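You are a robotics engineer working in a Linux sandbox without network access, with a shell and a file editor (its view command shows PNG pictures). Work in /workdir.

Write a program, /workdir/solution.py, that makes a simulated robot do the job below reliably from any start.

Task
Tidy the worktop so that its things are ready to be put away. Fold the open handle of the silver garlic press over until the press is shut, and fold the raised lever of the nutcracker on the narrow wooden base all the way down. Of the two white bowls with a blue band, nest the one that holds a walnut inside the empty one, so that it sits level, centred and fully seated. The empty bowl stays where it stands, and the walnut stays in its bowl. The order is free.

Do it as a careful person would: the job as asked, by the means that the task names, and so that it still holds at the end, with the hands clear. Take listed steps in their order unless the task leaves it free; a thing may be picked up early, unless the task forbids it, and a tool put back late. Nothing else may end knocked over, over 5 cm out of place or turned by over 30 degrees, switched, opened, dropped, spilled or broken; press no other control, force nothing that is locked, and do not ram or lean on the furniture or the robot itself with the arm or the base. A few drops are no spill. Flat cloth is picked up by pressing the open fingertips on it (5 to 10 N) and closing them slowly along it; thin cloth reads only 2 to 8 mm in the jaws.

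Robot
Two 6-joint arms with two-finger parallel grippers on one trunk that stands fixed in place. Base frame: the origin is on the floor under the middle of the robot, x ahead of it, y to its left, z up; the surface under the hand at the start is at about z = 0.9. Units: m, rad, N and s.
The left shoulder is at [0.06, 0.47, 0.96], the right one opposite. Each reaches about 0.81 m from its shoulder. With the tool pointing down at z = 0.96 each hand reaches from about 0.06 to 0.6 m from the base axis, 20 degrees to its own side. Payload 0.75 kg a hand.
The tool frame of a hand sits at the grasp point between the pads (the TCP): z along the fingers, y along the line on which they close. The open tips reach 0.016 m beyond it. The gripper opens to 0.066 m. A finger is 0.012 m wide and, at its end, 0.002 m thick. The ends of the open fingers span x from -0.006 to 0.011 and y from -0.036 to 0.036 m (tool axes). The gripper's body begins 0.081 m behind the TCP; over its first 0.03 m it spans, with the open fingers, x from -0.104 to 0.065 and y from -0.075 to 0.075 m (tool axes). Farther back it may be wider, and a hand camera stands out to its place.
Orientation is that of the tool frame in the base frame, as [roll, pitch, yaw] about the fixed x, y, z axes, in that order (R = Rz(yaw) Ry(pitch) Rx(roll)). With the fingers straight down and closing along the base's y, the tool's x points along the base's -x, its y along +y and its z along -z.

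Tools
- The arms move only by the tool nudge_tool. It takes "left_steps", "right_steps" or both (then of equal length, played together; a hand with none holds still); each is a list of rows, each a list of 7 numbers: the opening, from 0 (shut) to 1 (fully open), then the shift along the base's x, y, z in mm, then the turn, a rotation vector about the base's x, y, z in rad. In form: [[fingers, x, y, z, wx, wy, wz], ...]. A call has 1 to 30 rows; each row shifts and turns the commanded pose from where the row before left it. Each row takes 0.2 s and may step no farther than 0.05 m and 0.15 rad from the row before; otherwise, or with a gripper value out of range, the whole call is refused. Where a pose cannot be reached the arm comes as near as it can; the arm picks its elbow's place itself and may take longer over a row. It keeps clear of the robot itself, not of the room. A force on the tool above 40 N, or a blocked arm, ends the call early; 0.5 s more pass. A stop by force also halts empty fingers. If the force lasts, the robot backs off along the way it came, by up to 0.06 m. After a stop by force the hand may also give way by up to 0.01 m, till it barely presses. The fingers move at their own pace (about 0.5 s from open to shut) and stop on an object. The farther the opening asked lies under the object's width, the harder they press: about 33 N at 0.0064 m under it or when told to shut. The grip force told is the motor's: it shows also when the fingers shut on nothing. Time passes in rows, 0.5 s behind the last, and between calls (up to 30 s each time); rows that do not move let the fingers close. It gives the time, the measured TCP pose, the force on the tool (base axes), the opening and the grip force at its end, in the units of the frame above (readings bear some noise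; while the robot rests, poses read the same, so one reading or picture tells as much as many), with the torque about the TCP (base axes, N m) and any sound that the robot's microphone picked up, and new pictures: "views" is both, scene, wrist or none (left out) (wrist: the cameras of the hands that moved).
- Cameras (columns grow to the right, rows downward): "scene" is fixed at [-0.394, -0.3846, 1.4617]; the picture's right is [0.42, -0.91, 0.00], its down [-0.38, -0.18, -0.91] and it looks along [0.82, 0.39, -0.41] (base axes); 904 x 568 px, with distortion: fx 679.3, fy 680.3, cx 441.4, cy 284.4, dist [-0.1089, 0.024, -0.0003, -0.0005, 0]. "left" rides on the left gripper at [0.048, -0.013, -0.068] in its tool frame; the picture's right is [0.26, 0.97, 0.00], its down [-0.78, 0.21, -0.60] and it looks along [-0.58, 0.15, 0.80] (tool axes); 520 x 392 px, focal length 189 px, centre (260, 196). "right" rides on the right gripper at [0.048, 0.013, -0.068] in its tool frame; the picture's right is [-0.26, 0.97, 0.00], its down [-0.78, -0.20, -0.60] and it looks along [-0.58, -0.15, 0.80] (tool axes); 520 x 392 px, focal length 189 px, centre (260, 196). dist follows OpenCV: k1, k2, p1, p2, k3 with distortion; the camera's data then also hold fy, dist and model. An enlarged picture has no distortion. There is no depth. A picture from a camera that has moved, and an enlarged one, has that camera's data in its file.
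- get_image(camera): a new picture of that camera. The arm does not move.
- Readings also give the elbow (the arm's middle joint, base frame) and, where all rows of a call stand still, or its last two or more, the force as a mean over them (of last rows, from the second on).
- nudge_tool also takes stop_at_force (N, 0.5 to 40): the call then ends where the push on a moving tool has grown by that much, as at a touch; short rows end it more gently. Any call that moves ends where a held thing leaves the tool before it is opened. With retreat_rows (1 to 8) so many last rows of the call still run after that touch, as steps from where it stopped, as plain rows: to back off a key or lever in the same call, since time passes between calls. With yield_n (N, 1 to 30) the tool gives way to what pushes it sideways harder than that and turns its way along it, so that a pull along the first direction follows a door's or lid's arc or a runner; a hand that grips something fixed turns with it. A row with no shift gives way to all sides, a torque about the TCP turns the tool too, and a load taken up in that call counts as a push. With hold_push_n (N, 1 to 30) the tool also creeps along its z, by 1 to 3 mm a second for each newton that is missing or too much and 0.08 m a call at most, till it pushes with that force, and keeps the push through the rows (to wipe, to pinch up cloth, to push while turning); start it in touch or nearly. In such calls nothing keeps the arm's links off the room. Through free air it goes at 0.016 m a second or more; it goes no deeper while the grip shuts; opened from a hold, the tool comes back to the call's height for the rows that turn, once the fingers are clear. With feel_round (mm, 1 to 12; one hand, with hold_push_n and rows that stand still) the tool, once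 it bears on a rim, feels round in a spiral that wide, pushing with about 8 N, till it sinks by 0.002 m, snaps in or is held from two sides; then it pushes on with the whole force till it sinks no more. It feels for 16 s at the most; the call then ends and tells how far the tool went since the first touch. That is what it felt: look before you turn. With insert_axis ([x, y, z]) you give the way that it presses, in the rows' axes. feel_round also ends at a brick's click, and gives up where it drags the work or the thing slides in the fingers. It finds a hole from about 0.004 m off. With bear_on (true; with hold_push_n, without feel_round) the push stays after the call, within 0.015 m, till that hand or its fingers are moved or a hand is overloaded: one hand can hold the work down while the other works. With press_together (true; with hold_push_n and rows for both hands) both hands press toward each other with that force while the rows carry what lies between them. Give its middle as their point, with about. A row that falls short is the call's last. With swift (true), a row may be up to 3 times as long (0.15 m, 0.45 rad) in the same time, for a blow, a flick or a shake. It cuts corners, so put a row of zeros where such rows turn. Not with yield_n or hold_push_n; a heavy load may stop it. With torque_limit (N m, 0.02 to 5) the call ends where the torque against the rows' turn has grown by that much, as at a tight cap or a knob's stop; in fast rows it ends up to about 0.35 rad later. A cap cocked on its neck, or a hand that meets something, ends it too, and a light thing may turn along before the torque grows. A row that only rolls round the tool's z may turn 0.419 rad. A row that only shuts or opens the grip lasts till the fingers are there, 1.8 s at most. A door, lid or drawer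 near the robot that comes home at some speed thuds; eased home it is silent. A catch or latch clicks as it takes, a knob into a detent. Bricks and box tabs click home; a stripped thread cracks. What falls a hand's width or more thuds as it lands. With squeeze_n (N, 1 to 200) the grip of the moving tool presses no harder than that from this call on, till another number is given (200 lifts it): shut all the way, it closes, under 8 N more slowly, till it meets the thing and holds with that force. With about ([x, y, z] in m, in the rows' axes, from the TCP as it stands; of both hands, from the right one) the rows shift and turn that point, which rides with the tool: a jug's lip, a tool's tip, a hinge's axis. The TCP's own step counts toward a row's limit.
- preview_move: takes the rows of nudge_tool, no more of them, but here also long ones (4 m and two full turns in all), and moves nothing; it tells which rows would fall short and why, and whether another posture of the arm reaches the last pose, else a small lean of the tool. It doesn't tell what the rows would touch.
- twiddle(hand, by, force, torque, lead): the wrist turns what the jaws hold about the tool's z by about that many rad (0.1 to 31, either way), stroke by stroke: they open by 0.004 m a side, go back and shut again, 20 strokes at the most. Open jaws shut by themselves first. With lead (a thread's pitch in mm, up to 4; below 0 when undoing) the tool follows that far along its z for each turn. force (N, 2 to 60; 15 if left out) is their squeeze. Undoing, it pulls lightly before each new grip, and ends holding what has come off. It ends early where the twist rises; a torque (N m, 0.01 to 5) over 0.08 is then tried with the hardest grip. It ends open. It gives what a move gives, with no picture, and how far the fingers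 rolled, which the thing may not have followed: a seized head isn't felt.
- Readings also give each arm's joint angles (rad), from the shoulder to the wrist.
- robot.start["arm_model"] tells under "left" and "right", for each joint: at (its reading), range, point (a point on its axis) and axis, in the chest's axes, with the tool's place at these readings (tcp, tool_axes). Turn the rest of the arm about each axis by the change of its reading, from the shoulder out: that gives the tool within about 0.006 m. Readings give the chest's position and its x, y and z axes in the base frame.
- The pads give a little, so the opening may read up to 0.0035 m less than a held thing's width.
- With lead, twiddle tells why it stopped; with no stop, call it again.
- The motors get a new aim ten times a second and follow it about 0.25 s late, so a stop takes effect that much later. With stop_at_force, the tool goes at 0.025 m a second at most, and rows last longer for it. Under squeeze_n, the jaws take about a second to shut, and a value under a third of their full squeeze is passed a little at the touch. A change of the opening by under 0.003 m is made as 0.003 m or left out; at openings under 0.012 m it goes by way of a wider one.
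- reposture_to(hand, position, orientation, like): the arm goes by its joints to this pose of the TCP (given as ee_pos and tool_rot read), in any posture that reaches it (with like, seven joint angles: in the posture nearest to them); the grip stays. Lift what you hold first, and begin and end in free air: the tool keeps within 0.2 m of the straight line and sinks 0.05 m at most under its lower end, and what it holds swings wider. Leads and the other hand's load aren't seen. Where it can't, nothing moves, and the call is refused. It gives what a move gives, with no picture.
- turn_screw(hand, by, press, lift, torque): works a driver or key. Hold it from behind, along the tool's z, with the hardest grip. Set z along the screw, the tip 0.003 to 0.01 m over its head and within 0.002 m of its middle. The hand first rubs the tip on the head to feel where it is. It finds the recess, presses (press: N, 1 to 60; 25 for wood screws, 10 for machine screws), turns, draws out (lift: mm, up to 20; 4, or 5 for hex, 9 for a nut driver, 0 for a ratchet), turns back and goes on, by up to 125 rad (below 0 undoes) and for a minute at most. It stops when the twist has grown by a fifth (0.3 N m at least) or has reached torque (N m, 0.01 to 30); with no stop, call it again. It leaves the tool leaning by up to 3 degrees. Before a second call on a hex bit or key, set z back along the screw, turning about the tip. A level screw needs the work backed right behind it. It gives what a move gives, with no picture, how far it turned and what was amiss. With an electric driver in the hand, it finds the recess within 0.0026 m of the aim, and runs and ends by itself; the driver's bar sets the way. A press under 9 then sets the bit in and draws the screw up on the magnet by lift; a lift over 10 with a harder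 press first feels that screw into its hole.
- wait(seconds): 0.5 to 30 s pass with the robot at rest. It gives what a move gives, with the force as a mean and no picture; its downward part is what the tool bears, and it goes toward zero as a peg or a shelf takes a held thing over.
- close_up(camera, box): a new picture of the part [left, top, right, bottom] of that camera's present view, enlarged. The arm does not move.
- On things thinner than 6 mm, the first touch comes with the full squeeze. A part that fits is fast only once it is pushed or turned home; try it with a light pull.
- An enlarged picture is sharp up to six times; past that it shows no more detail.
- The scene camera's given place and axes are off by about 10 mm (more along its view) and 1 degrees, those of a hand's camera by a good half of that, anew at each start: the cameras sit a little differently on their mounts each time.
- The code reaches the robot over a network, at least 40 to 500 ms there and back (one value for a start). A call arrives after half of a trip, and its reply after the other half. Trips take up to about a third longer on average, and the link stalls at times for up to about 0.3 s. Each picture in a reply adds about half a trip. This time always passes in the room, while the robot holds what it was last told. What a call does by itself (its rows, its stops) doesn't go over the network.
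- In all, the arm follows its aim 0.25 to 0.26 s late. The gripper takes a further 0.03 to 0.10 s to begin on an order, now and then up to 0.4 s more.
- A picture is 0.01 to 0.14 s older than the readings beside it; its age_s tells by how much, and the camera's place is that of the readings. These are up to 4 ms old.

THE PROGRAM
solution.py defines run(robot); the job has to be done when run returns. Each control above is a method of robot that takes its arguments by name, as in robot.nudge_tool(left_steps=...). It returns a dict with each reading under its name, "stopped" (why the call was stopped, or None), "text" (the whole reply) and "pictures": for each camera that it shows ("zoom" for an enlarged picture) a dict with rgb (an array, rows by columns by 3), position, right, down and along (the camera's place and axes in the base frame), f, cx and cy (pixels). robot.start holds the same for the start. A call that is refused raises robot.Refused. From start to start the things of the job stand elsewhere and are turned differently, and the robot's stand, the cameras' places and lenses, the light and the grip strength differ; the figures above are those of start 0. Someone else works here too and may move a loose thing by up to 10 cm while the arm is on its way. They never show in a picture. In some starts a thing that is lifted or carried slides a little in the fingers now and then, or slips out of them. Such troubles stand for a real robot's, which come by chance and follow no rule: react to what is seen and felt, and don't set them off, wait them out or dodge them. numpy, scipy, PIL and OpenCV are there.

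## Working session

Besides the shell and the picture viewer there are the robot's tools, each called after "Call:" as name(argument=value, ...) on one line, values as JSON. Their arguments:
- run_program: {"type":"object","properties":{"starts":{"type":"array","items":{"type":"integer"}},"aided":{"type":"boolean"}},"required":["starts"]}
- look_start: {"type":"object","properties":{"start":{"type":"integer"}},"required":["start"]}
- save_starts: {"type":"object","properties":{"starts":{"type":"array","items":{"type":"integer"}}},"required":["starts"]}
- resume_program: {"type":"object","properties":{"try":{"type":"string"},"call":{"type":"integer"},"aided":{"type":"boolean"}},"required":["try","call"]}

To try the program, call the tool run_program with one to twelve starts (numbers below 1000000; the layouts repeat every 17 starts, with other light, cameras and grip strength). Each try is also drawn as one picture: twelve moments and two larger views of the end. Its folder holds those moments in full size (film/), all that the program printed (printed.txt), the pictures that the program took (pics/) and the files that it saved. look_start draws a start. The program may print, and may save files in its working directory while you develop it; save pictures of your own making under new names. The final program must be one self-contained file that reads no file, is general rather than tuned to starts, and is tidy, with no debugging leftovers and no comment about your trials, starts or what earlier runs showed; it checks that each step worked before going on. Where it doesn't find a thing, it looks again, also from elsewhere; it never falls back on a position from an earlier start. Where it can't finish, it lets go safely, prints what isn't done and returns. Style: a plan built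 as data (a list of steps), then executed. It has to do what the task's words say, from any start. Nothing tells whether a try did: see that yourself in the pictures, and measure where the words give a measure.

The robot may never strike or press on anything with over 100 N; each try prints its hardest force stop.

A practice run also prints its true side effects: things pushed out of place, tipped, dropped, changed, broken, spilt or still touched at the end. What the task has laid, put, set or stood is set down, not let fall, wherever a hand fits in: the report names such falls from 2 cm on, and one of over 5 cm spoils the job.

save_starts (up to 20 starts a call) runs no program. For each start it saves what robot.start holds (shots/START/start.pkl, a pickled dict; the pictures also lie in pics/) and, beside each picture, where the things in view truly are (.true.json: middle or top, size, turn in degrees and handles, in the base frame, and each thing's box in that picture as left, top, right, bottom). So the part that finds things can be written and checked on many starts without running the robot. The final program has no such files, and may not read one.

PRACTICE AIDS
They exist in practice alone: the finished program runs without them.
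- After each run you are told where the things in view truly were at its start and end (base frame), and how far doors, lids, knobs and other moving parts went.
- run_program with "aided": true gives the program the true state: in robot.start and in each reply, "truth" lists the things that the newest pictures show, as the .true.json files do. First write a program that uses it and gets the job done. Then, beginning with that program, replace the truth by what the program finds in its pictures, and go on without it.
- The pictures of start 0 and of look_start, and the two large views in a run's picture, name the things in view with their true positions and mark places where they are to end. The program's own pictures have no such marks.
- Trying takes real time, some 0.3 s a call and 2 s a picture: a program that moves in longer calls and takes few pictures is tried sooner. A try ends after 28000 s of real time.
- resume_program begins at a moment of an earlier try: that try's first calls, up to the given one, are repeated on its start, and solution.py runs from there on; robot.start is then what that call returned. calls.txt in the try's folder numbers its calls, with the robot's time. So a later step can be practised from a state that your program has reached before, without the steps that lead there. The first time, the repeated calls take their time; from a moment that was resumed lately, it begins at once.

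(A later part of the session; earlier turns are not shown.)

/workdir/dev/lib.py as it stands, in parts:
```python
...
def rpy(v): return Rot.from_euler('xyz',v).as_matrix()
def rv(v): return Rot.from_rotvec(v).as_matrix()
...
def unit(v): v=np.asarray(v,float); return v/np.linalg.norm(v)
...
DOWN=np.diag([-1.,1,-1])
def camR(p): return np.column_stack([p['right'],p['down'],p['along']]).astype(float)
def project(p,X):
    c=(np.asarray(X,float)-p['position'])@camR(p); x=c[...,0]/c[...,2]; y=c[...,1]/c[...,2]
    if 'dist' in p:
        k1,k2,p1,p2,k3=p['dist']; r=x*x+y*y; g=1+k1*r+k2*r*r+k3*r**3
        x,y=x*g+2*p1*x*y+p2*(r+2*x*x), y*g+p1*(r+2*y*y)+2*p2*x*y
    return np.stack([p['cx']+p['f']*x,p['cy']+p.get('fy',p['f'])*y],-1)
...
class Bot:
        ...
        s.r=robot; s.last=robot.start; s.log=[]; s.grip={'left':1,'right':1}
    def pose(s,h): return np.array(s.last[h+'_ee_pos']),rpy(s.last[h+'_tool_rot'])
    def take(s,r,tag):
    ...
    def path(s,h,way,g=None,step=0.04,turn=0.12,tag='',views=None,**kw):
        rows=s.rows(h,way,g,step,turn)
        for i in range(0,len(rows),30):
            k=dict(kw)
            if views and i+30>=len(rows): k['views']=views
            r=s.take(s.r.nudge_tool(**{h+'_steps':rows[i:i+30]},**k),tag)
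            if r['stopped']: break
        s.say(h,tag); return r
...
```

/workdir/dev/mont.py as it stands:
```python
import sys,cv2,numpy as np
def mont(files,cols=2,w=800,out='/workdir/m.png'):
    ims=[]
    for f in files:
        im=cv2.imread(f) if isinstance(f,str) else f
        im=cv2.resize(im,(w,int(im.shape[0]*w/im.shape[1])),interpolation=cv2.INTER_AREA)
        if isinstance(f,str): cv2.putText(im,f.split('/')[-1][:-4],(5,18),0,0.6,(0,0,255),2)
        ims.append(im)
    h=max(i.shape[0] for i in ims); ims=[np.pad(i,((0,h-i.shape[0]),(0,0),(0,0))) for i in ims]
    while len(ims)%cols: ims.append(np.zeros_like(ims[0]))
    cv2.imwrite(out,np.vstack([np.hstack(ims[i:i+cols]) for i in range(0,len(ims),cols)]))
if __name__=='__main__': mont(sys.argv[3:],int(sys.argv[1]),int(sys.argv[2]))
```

View /workdir/m.png

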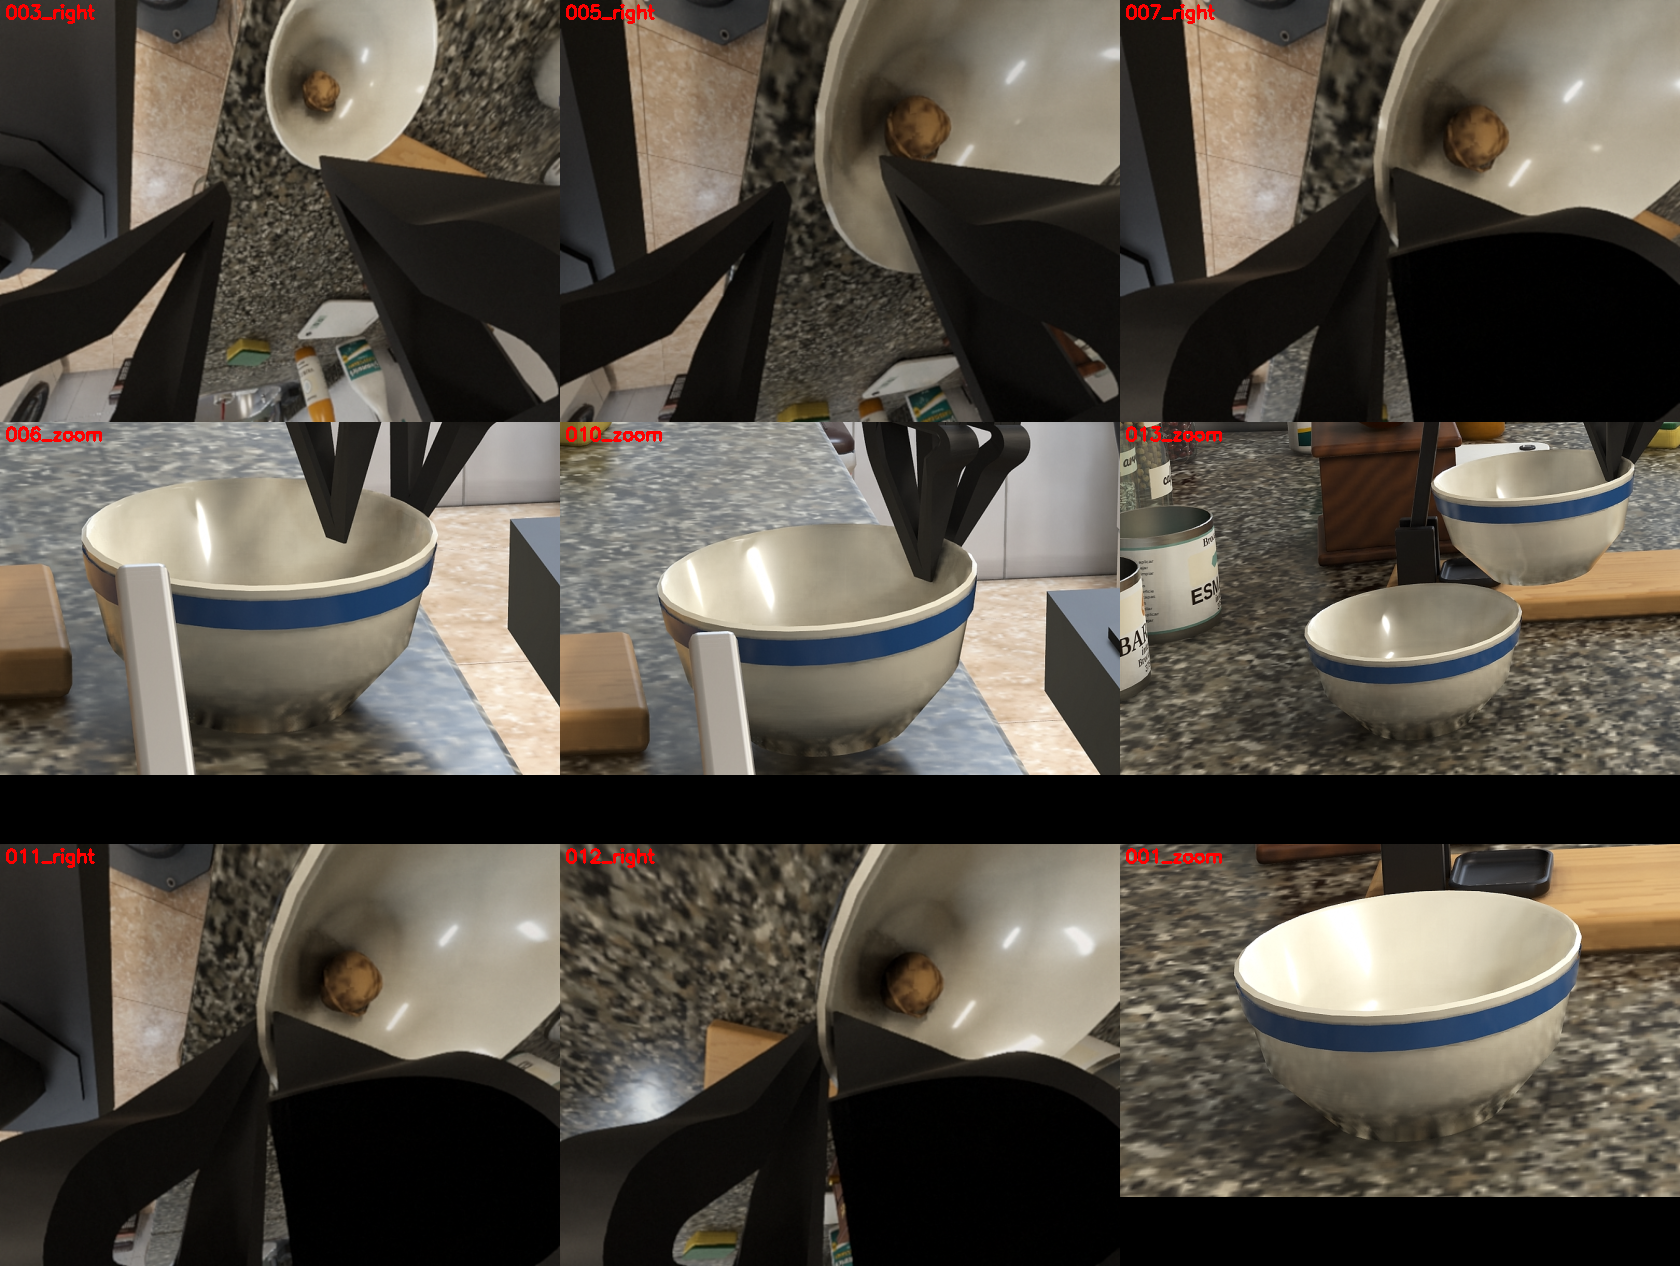

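```bash
cd /workdir && cat > dev/t1.py <<'E'
import sys; sys.path.insert(0,'/workdir/dev')
from lib import *
from scipy import ndimage
def sample(img,uv):
    sh=uv.shape[:-1]; m=uv.reshape(-1,2).astype(np.float32); n=len(m); pad=(-n)%1000
    m=np.vstack([m,np.zeros((pad,2),np.float32)]).reshape(-1,1000,2)
    o=cv2.remap(img,m[...,0],m[...,1],cv2.INTER_LINEAR,borderValue=0)
    return o.reshape(-1,*img.shape[2:])[:n].reshape(*sh,*img.shape[2:])
def find(p):
    im=p['rgb'].astype(np.float32)
    blue=np.clip(((im[...,2]-im[...,0])/(im.sum(2)+30)-0.06)/0.12,0,1)
    xs,ys=np.meshgrid(np.arange(0.15,0.95,0.004),np.arange(-0.7,0.7,0.004),indexing='ij')
    C=np.stack([xs,ys,0*xs+0.9],-1)
    az=np.arctan2(p['position'][1]-ys,p['position'][0]-xs)[...,None]+np.radians(np.linspace(-70,70,11))
    def ring(r,z): return C[:,:,None]+np.stack([r*np.cos(az),r*np.sin(az),z+0*az],-1)
    s=sample(blue,project(p,ring(0.068,0.060))).mean(-1)-sample(blue,project(p,ring(0.064,0.044))).mean(-1)-sample(blue,project(p,ring(0.068,0.076))).mean(-1)
    out=[]
    for k in range(3):
        i=np.unravel_index(s.argmax(),s.shape); out.append((C[i][:2],round(float(s[i]),2))); s[np.hypot(xs-xs[i],ys-ys[i])<0.1]=-1
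    return out
if __name__=='__main__':
  for s in range(17):
    d=pickle.load(open(f'shots/{s}/start.pkl','rb')); T=json.load(open(f'shots/{s}/pics/000_scene.true.json'))['things']
    B=np.array([t for t in T if t['name']=='bowl'][0]['centre'][:2])
    o=find(d['pictures']['scene']); w=min(o[:2],key=lambda c:np.linalg.norm(c[0]-B)); e=max(o[:2],key=lambda c:np.linalg.norm(c[0]-B))
    E=e[0]-(w[0]-B)
    print(s,B,'err',w[0]-B,[c[1] for c in o],'E',E,'rel',E-B,'dR %.3f dL %.3f'%(np.hypot(*(E-[.06,-.47])),np.hypot(*(E-[.06,.47]))),'B dR %.3f dL %.3f'%(np.hypot(*(B-[.06,-.47])),np.hypot(*(B-[.06,.47]))))
E
python3 dev/t1.py
```

```text
0 [ 0.287 -0.305] err [-0.021  0.013] [0.78, 0.78, 0.39] E [ 0.611 -0.105] rel [0.324 0.2  ] dR 0.661 dL 0.796 B dR 0.281 dL 0.808
1 [ 0.427 -0.251] err [-0.013 -0.053] [0.91, 0.68, 0.17] E [ 0.679 -0.131] rel [0.252 0.12 ] dR 0.706 dL 0.863 B dR 0.427 dL 0.809
2 [ 0.377 -0.192] err [0.013 0.02 ] [0.8, 0.63, 0.17] E [ 0.649 -0.056] rel [0.272 0.136] dR 0.720 dL 0.790 B dR 0.422 dL 0.734
3 [ 0.327 -0.239] err [ 0.019 -0.025] [0.78, 0.68, 0.12] E [0.507 0.049] rel [0.18  0.288] dR 0.685 dL 0.614 B dR 0.353 dL 0.758
4 [ 0.377 -0.212] err [ 0.005 -0.028] [0.56, 0.51, 0.09] E [ 0.641 -0.112] rel [0.264 0.1  ] dR 0.682 dL 0.822 B dR 0.409 dL 0.752
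5 [ 0.327 -0.162] err [-0.005  0.018] [0.75, 0.57, 0.45] E [ 0.503 -0.01 ] rel [0.176 0.152] dR 0.639 dL 0.653 B dR 0.408 dL 0.686
6 [ 0.377 -0.084] err [0.013 0.004] [0.77, 0.73, 0.27] E [0.589 0.128] rel [0.212 0.212] dR 0.798 dL 0.630 B dR 0.499 dL 0.638
7 [ 0.377 -0.162] err [-0.007  0.026] [0.86, 0.72, 0.45] E [0.641 0.146] rel [0.264 0.308] dR 0.847 dL 0.665 B dR 0.442 dL 0.707
8 [ 0.327 -0.155] err [0.019 0.027] [0.72, 0.67, 0.42] E [ 0.507 -0.023] rel [0.18  0.132] dR 0.632 dL 0.665 B dR 0.413 dL 0.680
9 [ 0.309 -0.105] err [0.017 0.037] [0.77, 0.71, 0.24] E [0.641 0.059] rel [0.332 0.164] dR 0.786 dL 0.712 B dR 0.442 dL 0.627
10 [ 0.427 -0.245] err [0.003 0.037] [0.71, 0.59, 0.29] E [ 0.571 -0.061] rel [0.144 0.184] dR 0.655 dL 0.737 B dR 0.430 dL 0.804
11 [ 0.327 -0.246] err [-0.013  0.054] [0.79, 0.65, 0.32] E [ 0.611 -0.11 ] rel [0.284 0.136] dR 0.658 dL 0.800 B dR 0.349 dL 0.764
12 [ 0.327 -0.153] err [-0.005 -0.015] [0.85, 0.69, 0.35] E [0.575 0.151] rel [0.248 0.304] dR 0.807 dL 0.606 B dR 0.414 dL 0.678
13 [ 0.327 -0.164] err [ 0.027 -0.004] [0.81, 0.73, 0.39] E [0.523 0.02 ] rel [0.196 0.184] dR 0.674 dL 0.646 B dR 0.406 dL 0.688
14 [ 0.358 -0.155] err [-0.004 -0.013] [0.73, 0.61, 0.14] E [0.61  0.145] rel [0.252 0.3  ] dR 0.825 dL 0.639 B dR 0.434 dL 0.692
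15 [ 0.377 -0.155] err [0.005 0.015] [0.74, 0.67, 0.29] E [0.561 0.029] rel [0.184 0.184] dR 0.707 dL 0.667 B dR 0.447 dL 0.701
16 [ 0.327 -0.104] err [-0.021 -0.004] [0.81, 0.79, 0.27] E [0.691 0.112] rel [0.364 0.216] dR 0.858 dL 0.725 B dR 0.453 dL 0.633
```

```bash
cd /workdir && cat > dev/t2.py <<'E'
import sys; sys.path.insert(0,'/workdir/dev')
from lib import *
from mont import mont
ims=[]
def edges(w,a0=0.006,b0=0.006,a1=0.2,b1=0.2,t0=0.002,t1=0.35,L=0.05):
    E=[]
    for s in(-1,1):
        P=lambda x,y,z:np.array([x,s*(w/2+y),z])
        E+=[(P(b0,t0,.016),P(b0+b1*L,t0+t1*L,.016-L)),(P(-a0,0,.016),P(-a0-a1*L,0,.016-L)),(P(-a0,0,.016),P(b0,0,.016)),(P(b0,0,.016),P(b0+b1*L,0,.016-L))]
    return np.array(E)
for s,h in [(2,'right'),(2,'left'),(5,'right'),(5,'left')]:
    d=pickle.load(open(f'shots/{s}/start.pkl','rb')); p=d['pictures'][h]
    R=rpy(d[h+'_tool_rot']); t=np.array(d[h+'_ee_pos'])
    print(s,h,R.T@(p['position']-t),(R.T@camR(p)).T.ravel(),p['f'])
    im=(255*(p['rgb'][:,:,::-1]/255.)**0.5).astype(np.uint8); im=cv2.resize(im,None,fx=2,fy=2,interpolation=cv2.INTER_CUBIC)
    for a,b in project(p,edges(0.066)@R.T+t)*2: cv2.line(im,tuple(a.astype(int)),tuple(b.astype(int)),(0,255,0),1)
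    ims.append(im[200:])
mont(ims,2,800)
E
python3 dev/t2.py
```

```text
2 right [ 0.0478  0.013  -0.0683] [-0.2559  0.9666  0.0008 -0.7754 -0.2047 -0.5973 -0.5772 -0.1535  0.802 ] 189.3
2 left [ 0.0481 -0.0139 -0.0678] [ 0.2558  0.9667  0.0002 -0.7754  0.2054 -0.597  -0.5772  0.1526  0.8022] 189.3
5 right [ 0.0476  0.013  -0.0685] [-0.2578  0.9662  0.0001 -0.7753 -0.2067 -0.5968 -0.5767 -0.1538  0.8024] 189.3
5 left [ 0.0487 -0.0121 -0.068 ] [ 0.2543  0.9671 -0.     -0.7765  0.2041 -0.5962 -0.5766  0.1515  0.8029] 189.3
```

View /workdir/m.png

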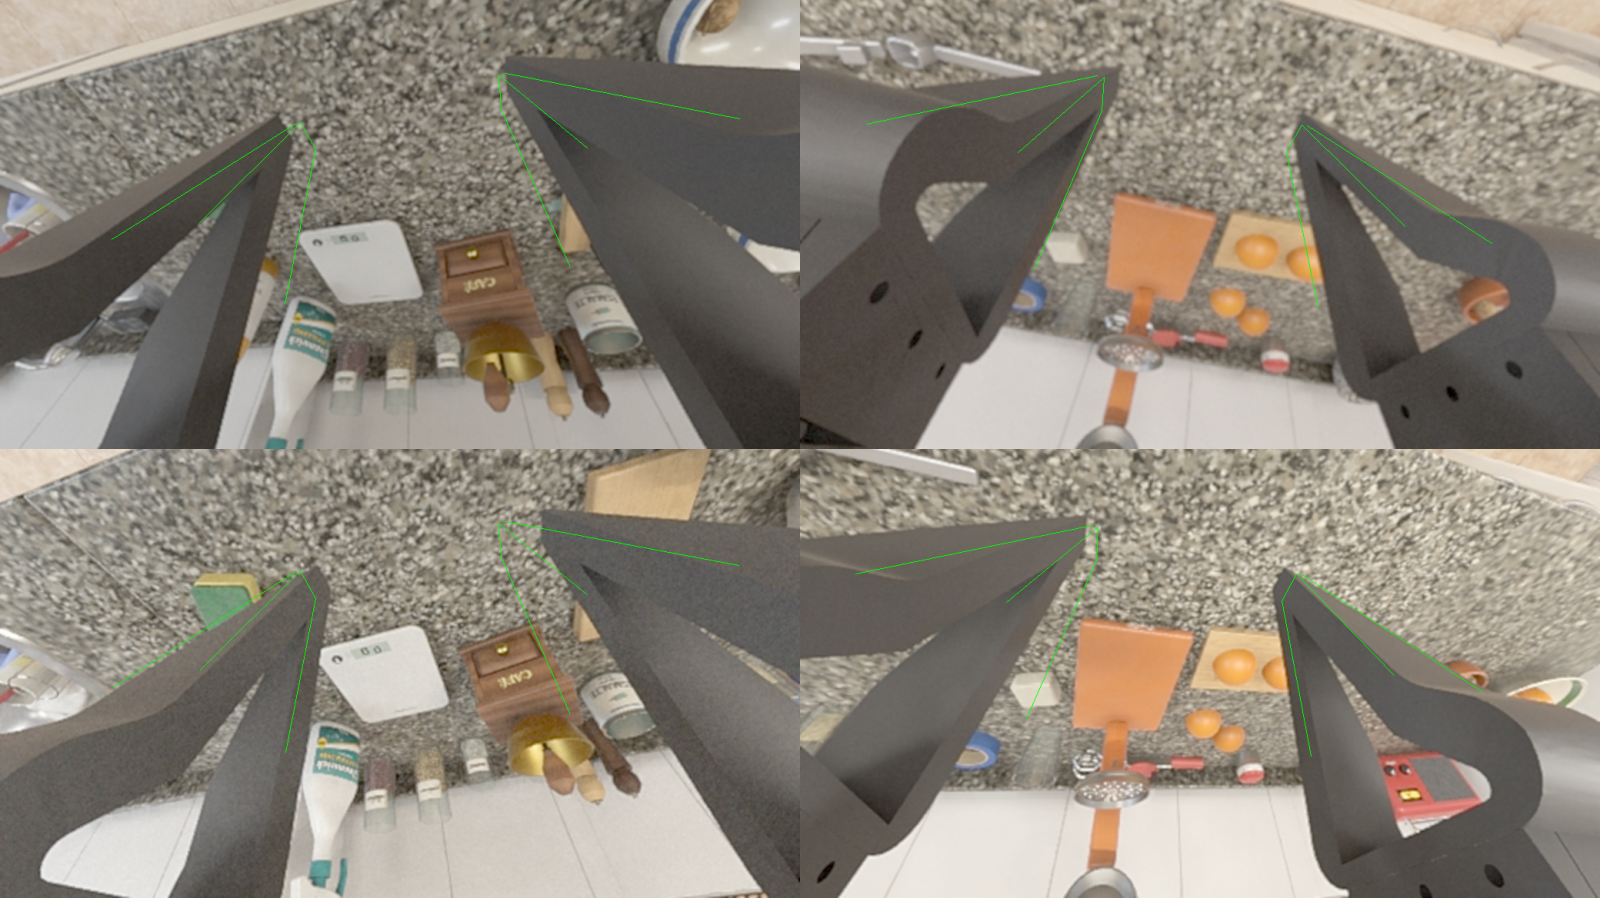

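```bash
cd /workdir && cat >> dev/lib.py <<'E'
def sample(img,uv):
    sh=uv.shape[:-1]; m=np.nan_to_num(uv.reshape(-1,2)).clip(-1e4,1e4).astype(np.float32); n=len(m); pad=(-n)%1000
    m=np.vstack([m,np.zeros((pad,2),np.float32)]).reshape(-1,1000,2)
    o=cv2.remap(img,m[...,0],m[...,1],cv2.INTER_LINEAR,borderMode=cv2.BORDER_REPLICATE)
    return o.reshape(-1,*img.shape[2:])[:n].reshape(*sh,*img.shape[2:])
E
cat > dev/t3.py <<'E'
import sys; sys.path.insert(0,'/workdir/dev')
from lib import *
from mont import mont
from scipy.optimize import least_squares
def pts(sh,w,L=0.04):
    a0,b0,a1,b1,t0,t1=sh; out=[];tan=[];ins=[]
    for s in(-1,1):
        P=lambda x,y,z:np.array([x,s*(w/2+y),z])
        for A,B,n in [(P(b0,t0,.016),P(b0+b1*L,t0+t1*L,.016-L),20),(P(-a0,0,.016),P(-a0-a1*L,0,.016-L),20),(P(-a0,0,.016),P(b0,0,.016),8)]:
            for f in (np.arange(n)+1)/(n+1): out.append(A+f*(B-A)); tan.append(unit(B-A)); ins.append(P(0.002,0.004,-0.005))
    return np.array(out),np.array(tan),np.array(ins)
def pr(c,X,e):
    x=(X-c['position']-e[...,None,:3])@(c['R']@rv(e[3:]) if e.shape[-1]==6 else c['R'])
    return np.stack([c['cx']+c['f']*x[...,0]/x[...,2],c['cy']+c['f']*x[...,1]/x[...,2]],-1)
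def normals(c,sh,e):
    X,T,I=pts(sh,0.066); u=pr(c,X,e); t=pr(c,X+1e-4*T,e)-u; n=np.c_[t[:,1],-t[:,0]]; n/=np.linalg.norm(n,axis=1)[:,None]
    return u,n*np.sign(((u-pr(c,I,e))*n).sum(1))[:,None]
C=[]
for s in range(17):
    d=pickle.load(open(f'shots/{s}/start.pkl','rb'))
    for h in('left','right'):
        p=d['pictures'][h]; R=rpy(d[h+'_tool_rot']); t=np.array(d[h+'_ee_pos'])
        g=np.log(p['rgb'].astype(np.float32).mean(2)+15)
        C.append(dict(position=R.T@(p['position']-t),R=R.T@camR(p),f=p['f'],cx=p['cx'],cy=p['cy'],g=g,rgb=p['rgb']))
sh=np.array([0.005,0.005,0.17,0.27,0.002,0.27])
def coarse(c,sh):
    X,_,_=pts(sh,0.066); _,n=normals(c,sh,np.zeros(3)); g=cv2.GaussianBlur(c['g'],(0,0),1.2)
    G=np.stack(np.meshgrid(np.arange(-20,21,1.5),np.arange(-20,21,1.5),np.arange(-30,31,2.5)),-1).reshape(-1,3)/1000@c['R'].T
    u=pr(c,X,G); sc=np.clip(sample(g,u+3*n)-sample(g,u-3*n),-.5,.6).mean(1)-0.5*sample(g,u-3*n).mean(1)
    return np.r_[G[sc.argmax()],0,0,0]
E=[coarse(c,sh) for c in C]
for it,W in enumerate([7,5,4,3,2,2]):
    obs=[]
    for c,e in zip(C,E):
        u,n=normals(c,sh,e); s=np.arange(-W-2,W+2.01,.25); f=sample(cv2.GaussianBlur(c['g'],(0,0),0.6),u[:,None]+s[None,:,None]*n[:,None])
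        f=np.exp(f); d=(f[:,12:]-f[:,4:-8])[:,:]; 
        d=(f[:,12:-4]-f[:,4:-12])/(f[:,:-16]+0)**1.5; k=d.argmax(1); obs.append((u+s[8:-8][k][:,None]*n,n))
    def res(v):
        r=[]; X=pts(v[:6],0.066)[0]
        for i,(c,(o,n)) in enumerate(zip(C,obs)):
            e=v[6+6*i:12+6*i]; r+=[((pr(c,X,e)-o)*n).sum(1),e[3:]/0.01*1.0,e[:3]/0.008*0.5]
        return np.concatenate(r)
    o=least_squares(res,np.r_[sh,np.ravel(E)],loss='soft_l1',f_scale=0.5,x_scale=np.r_[[.001,.001,.02,.02,.001,.02],[.001,.001,.001,.01,.01,.01]*len(C)],max_nfev=12)
    sh=o.x[:6]; E=o.x[6:].reshape(-1,6); print(sh,np.median(abs(o.fun)))
    if it==1: E=[coarse(c,sh) for c in C]
print('mean',E.mean(0)); print(np.array([np.r_[c['R'].T@e[:3]*1000,np.degrees(e[3:])] for c,e in zip(C,E)]).round(1).std(0)); print((E[:12,:3]*1000).round(1))
ims=[]
for c,e in list(zip(C,E))[4:16]:
    im=(255*(c['rgb'][:,:,::-1]/255.)**0.5).astype(np.uint8); im=cv2.resize(im,None,fx=2,fy=2,interpolation=cv2.INTER_CUBIC)
    for a in normals(c,sh,e)[0]*2+.5: cv2.circle(im,tuple(a.round().astype(int)),1,(0,0,255),-1)
    ims.append(im[230:500,200:840])
mont(ims,3,520)
E
time python3 dev/t3.py
```

```text
[0.0019 0.0074 0.1685 0.3056 0.0034 0.132 ] 0.4250407347522751
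[0.002  0.0069 0.166  0.3161 0.0043 0.1099] 0.39205726418038267
[0.0023 0.0071 0.1671 0.2987 0.0028 0.1549] 0.3523065601591229
[0.0022 0.0073 0.1677 0.2969 0.003  0.1548] 0.35810987124652677
[0.0022 0.0074 0.1668 0.2922 0.0025 0.1676] 0.3232164948386965
[0.0022 0.0074 0.1663 0.2913 0.0025 0.1677] 0.31195427096758654
mean [-0.0001  0.0001 -0.0008  0.0052  0.002  -0.0016]
[4.2783 2.8426 6.7495 0.7668 1.4958 0.5931]
[[-5.5  6.2  4.1]
 [-2.7 -3.1 -2.5]
 [-0.3  0.6 -4.2]
 [ 2.6 -5.1  2.6]
 [ 1.6  1.2 -9.4]
 [-7.1 -2.3  7.7]
 [ 4.5  3.3 -5.7]
 [ 0.3 -1.2 -1.8]
 [-7.9  4.5  2.1]
 [-0.7 -5.8 -1. ]
 [ 0.5  5.4 -3.1]
 [-1.4 -9.6  6.6]]
real	0m51.154s
user	0m56.321s
sys	0m3.938s
```

View /workdir/m.png

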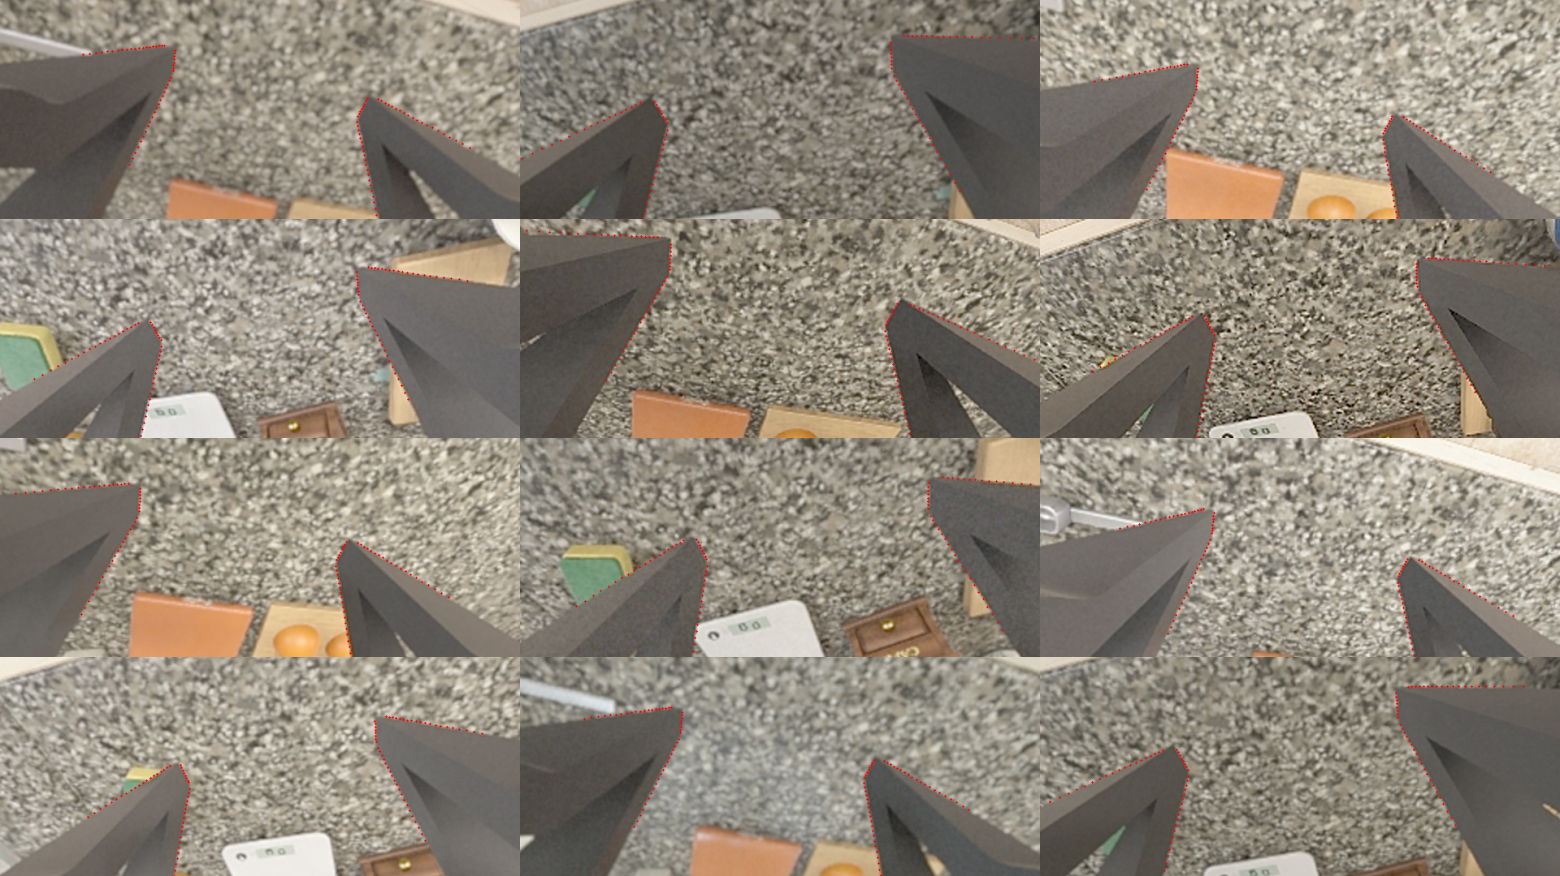

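```bash
cd /workdir && cat > solution.py <<'E'
import sys; sys.path.insert(0,'/workdir/dev')
from lib import *
def run(robot):
    b=Bot(robot); data=[]
    for h,s in(('right',-1),('left',1)):
        data.append((h,robot.start['pictures'][h],b.last))
        def go(P,tx=0,ty=0,yaw=0):
            R=rv([0,0,np.radians(-s*yaw)])@rv(np.radians([-s*tx,-ty,0]))@DOWN
            r=b.go(h,[P[0],s*P[1],P[2]],R,views='wrist'); data.append((h,r['pictures'][h],{k:v for k,v in r.items() if k!='pictures'}))
        go([.36,.35,1.12]); go([.36,.25,1.10]); go([.41,.25,1.10]); go([.36,.25,1.10]); go([.36,.20,1.10]); go([.36,.25,1.10]); go([.36,.25,1.05]); go([.36,.25,1.10])
        go([.38,.12,1.08],0,0,40); go([.40,.10,1.08],0,15,40); go([.44,.06,1.08],0,30,40); go([.44,.06,1.08],0,45,40); go([.47,.03,1.06],0,45,40); go([.44,.06,1.08],0,45,40)
        go([.44,.06,1.08],15,40,40); go([.44,.06,1.08],-15,40,40); go([.44,.06,1.08],0,0,40)
        go([.42,.08,1.08],0,0,90); go([.42,.04,1.08],0,20,90); go([.42,.0,1.08],0,40,90); go([.42,.08,1.08],0,0,90);go([.42,.2,1.08],0,0,90); go([.42,.2,1.08],0,-20,90); go([.42,.2,1.08],0,0,0); go([.42,.2,1.08],0,0,-60)
        go([.3,.47,1.157])
    pickle.dump(data,open('data.pkl','wb'))
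E
```

```text
(no output)
```

Call:
run_program(starts=[13])

```text
start 13: the program ran to its end; ended at 83 s after 52 calls; force stops 0; side effects: nutcracker lever was not taken as far as it goes; picture: runs/007_start13/film.png
truly, at the start (base frame, m): garlic press handle middle [0.39, 0.075, 0.966], turned to 150.0 degrees (shut 0.0, open 150.0); nutcracker lever middle [0.608, -0.229, 1.105], turned to -79.9 degrees (shut -80.0, open 7.0); bowl middle [0.327, -0.164, 0.935], turned -90.0 degrees; coffee mill crank middle [0.61, -0.402, 1.103], turned to 0.0 degrees (shut 0.0, open 360.0); garlic press middle [0.39, 0.22, 0.914], turned -90.0 degrees; sponge middle [0.43, -0.73, 0.916]; walnut middle [0.326, -0.175, 0.918], turned -91.0 degrees; kitchen scale tare button middle [0.564, -0.645, 0.919], slid to -0.0 (shut 0.0, open 0.002); lever nutcracker middle [0.53, -0.229, 0.936], turned -90.0 degrees; orange half middle [0.615, 0.663, 0.931], turned -50.0 degrees; coffee mill middle [0.68, -0.39, 0.99], turned -80.0 degrees; coffee mill drawer middle [0.67, -0.392, 0.929], slid to 0.0 (shut 0.0, open 0.075); kitchen scale middle [0.65, -0.59, 0.909], turned -90.0 degrees
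truly, at the end (base frame, m): garlic press handle middle [0.39, 0.075, 0.966], turned to 150.0 degrees (shut 0.0, open 150.0); nutcracker lever middle [0.608, -0.229, 1.105], turned to -79.9 degrees (shut -80.0, open 7.0); bowl middle [0.327, -0.164, 0.935], turned -90.0 degrees; coffee mill crank middle [0.61, -0.402, 1.103], turned to 0.0 degrees (shut 0.0, open 360.0); garlic press middle [0.39, 0.22, 0.914], turned -90.0 degrees; sponge middle [0.43, -0.73, 0.916]; walnut middle [0.326, -0.175, 0.918], turned -91.0 degrees; kitchen scale tare button middle [0.564, -0.645, 0.919], slid to -0.0 (shut 0.0, open 0.002); lever nutcracker middle [0.53, -0.229, 0.936], turned -90.0 degrees; orange half middle [0.615, 0.663, 0.931], turned -50.0 degrees; coffee mill middle [0.68, -0.39, 0.99], turned -80.0 degrees
truly, parts that move: garlic press handle turns from 0 (shut) to 150 (open) degrees: 150 at the start, 150 to 150 on the way, 150 at the end; nutcracker lever turns from -80 (shut) to 7 (open) degrees: -79.9 at the start, -79.9 to -79.9 on the way, -79.9 at the end; coffee mill crank turns from 0 (shut) to 360 (open) degrees: 0 at the start, 0 to 0 on the way, 0 at the end; kitchen scale tare button slides from 0 (shut) to 2 (open) mm: -0 at the start, -0 to -0 on the way, -0 at the end; coffee mill drawer slides from 0 (shut) to 75 (open) mm: 0 at the start, 0 to 0 on the way, 0 at the end
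8, 0.0, 1.304, -0.176, 0.719, 0.244] stop=None {}
 t=59.3 left p=[0.4474, 0.054, 1.0667] rot=[3.138, 0.773, 2.444] F=[14.8, -15.0, 3.0] T=[-0.36, -0.15, -0.1] w=0.066 gf=0.2 q=[0.862, 0.25, 0.0, 1.408, -0.18, 0.726, 0.253] stop=None {}
 t=60.7 left p=[0.4365, 0.0622, 1.0723] rot=[-2.831, 0.668, 2.564] F=[-0.5, -2.0, -9.8] T=[-0.17, -0.31, 0.11] w=0.066 gf=0.0 q=[0.754, 0.234, 0.0, 1.391, 0.271, 0.833, -0.044] stop=None {}
 t=62.5 left p=[0.438, 0.0642, 1.1018] rot=[2.831, 0.723, 2.302] F=[-9.8, 16.2, -8.6] T=[-0.29, -0.08, -0.18] w=0.066 gf=0.0 q=[0.958, 0.25, 0.0, 1.292, -0.476, 0.967, 0.38] stop=None {}
 t=64.4 left p=[0.4389, 0.0607, 1.0878] rot=[3.048, 0.241, 2.424] F=[-7.8, 9.3, -3.0] T=[-0.2, -0.29, 0.01] w=0.066 gf=0.1 q=[0.871, 0.782, 0.0, 0.264, -0.136, 1.869, 0.108] stop=None {}
 t=65.7 left p=[0.4355, 0.0628, 1.0755] rot=[3.054, 0.175, 2.262] F=[8.2, -8.6, 3.6] T=[0.31, 0.18, 0.1] w=0.066 gf=0.0 q=[0.855, 0.785, 0.0, 0.295, -0.087, 1.885, -0.051] stop=None {}
 t=68.1 left p=[0.4206, 0.0413, 1.0773] rot=[-3.119, 0.353, 1.583] F=[-13.3, 11.8, -12.3] T=[-0.08, -0.22, 0.13] w=0.066 gf=0.0 q=[0.78, 0.658, 0.0, 0.559, 0.262, 1.681, -0.723] stop=None {}
 t=69.4 left p=[0.4217, -0.0008, 1.0691] rot=[-3.119, 0.675, 1.59] F=[22.3, -22.0, 8.3] T=[0.31, 0.13, -0.07] w=0.066 gf=0.1 q=[0.761, 0.536, 0.0, 0.911, 0.508, 1.241, -0.853] stop=None {}
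 t=71.2 left p=[0.4178, 0.0591, 1.0979] rot=[3.122, 0.253, 1.553] F=[-10.3, 12.0, -6.5] T=[-0.29, -0.15, -0.03] w=0.066 gf=0.2 q=[0.794, 0.749, 0.0, 0.291, 0.175, 1.906, -0.717] stop=None {}
 t=72.8 left p=[0.4209, 0.1942, 1.069] rot=[-3.116, -0.014, 1.571] F=[20.4, -16.0, 9.5] T=[0.1, 0.38, 0.01] w=0.066 gf=0.0 q=[0.651, 0.372, 0.0, 1.028, 0.003, 1.772, -0.92] stop=None {}
 t=74.2 left p=[0.4172, 0.2052, 1.0933] rot=[3.119, -0.328, 1.571] F=[-19.2, 18.1, -14.8] T=[-0.3, -0.15, -0.08] w=0.066 gf=0.0 q=[0.75, 0.497, 0.0, 0.782, -0.29, 2.058, -0.935] stop=None {}
 t=77.7 left p=[0.4229, 0.1961, 1.0668] rot=[3.096, -0.035, 3.135] F=[20.1, -16.7, 9.7] T=[0.3, 0.15, -0.01] w=0.066 gf=0.2 q=[0.653, 0.394, 0.0, 1.002, -0.016, 1.801, 0.641] stop=None {}
 t=80.3 left p=[0.4218, 0.2006, 1.0778] rot=[3.121, 0.039, -2.096] F=[5.7, -4.0, -3.6] T=[-0.2, -0.1, -0.06] w=0.066 gf=0.0 q=[0.654, 0.361, 0.0, 1.016, -0.035, 1.791, 1.693] stop=None {}
 t=82.8 left p=[0.3018, 0.4699, 1.1725] rot=[-3.095, -0.026, -3.131] F=[10.9, -0.9, 7.8] T=[0.09, -0.35, 0.12] w=0.066 gf=0.0 q=[-0.038, -0.304, 0.0, 1.506, 0.051, 1.967, -0.01] stop=None {}
```

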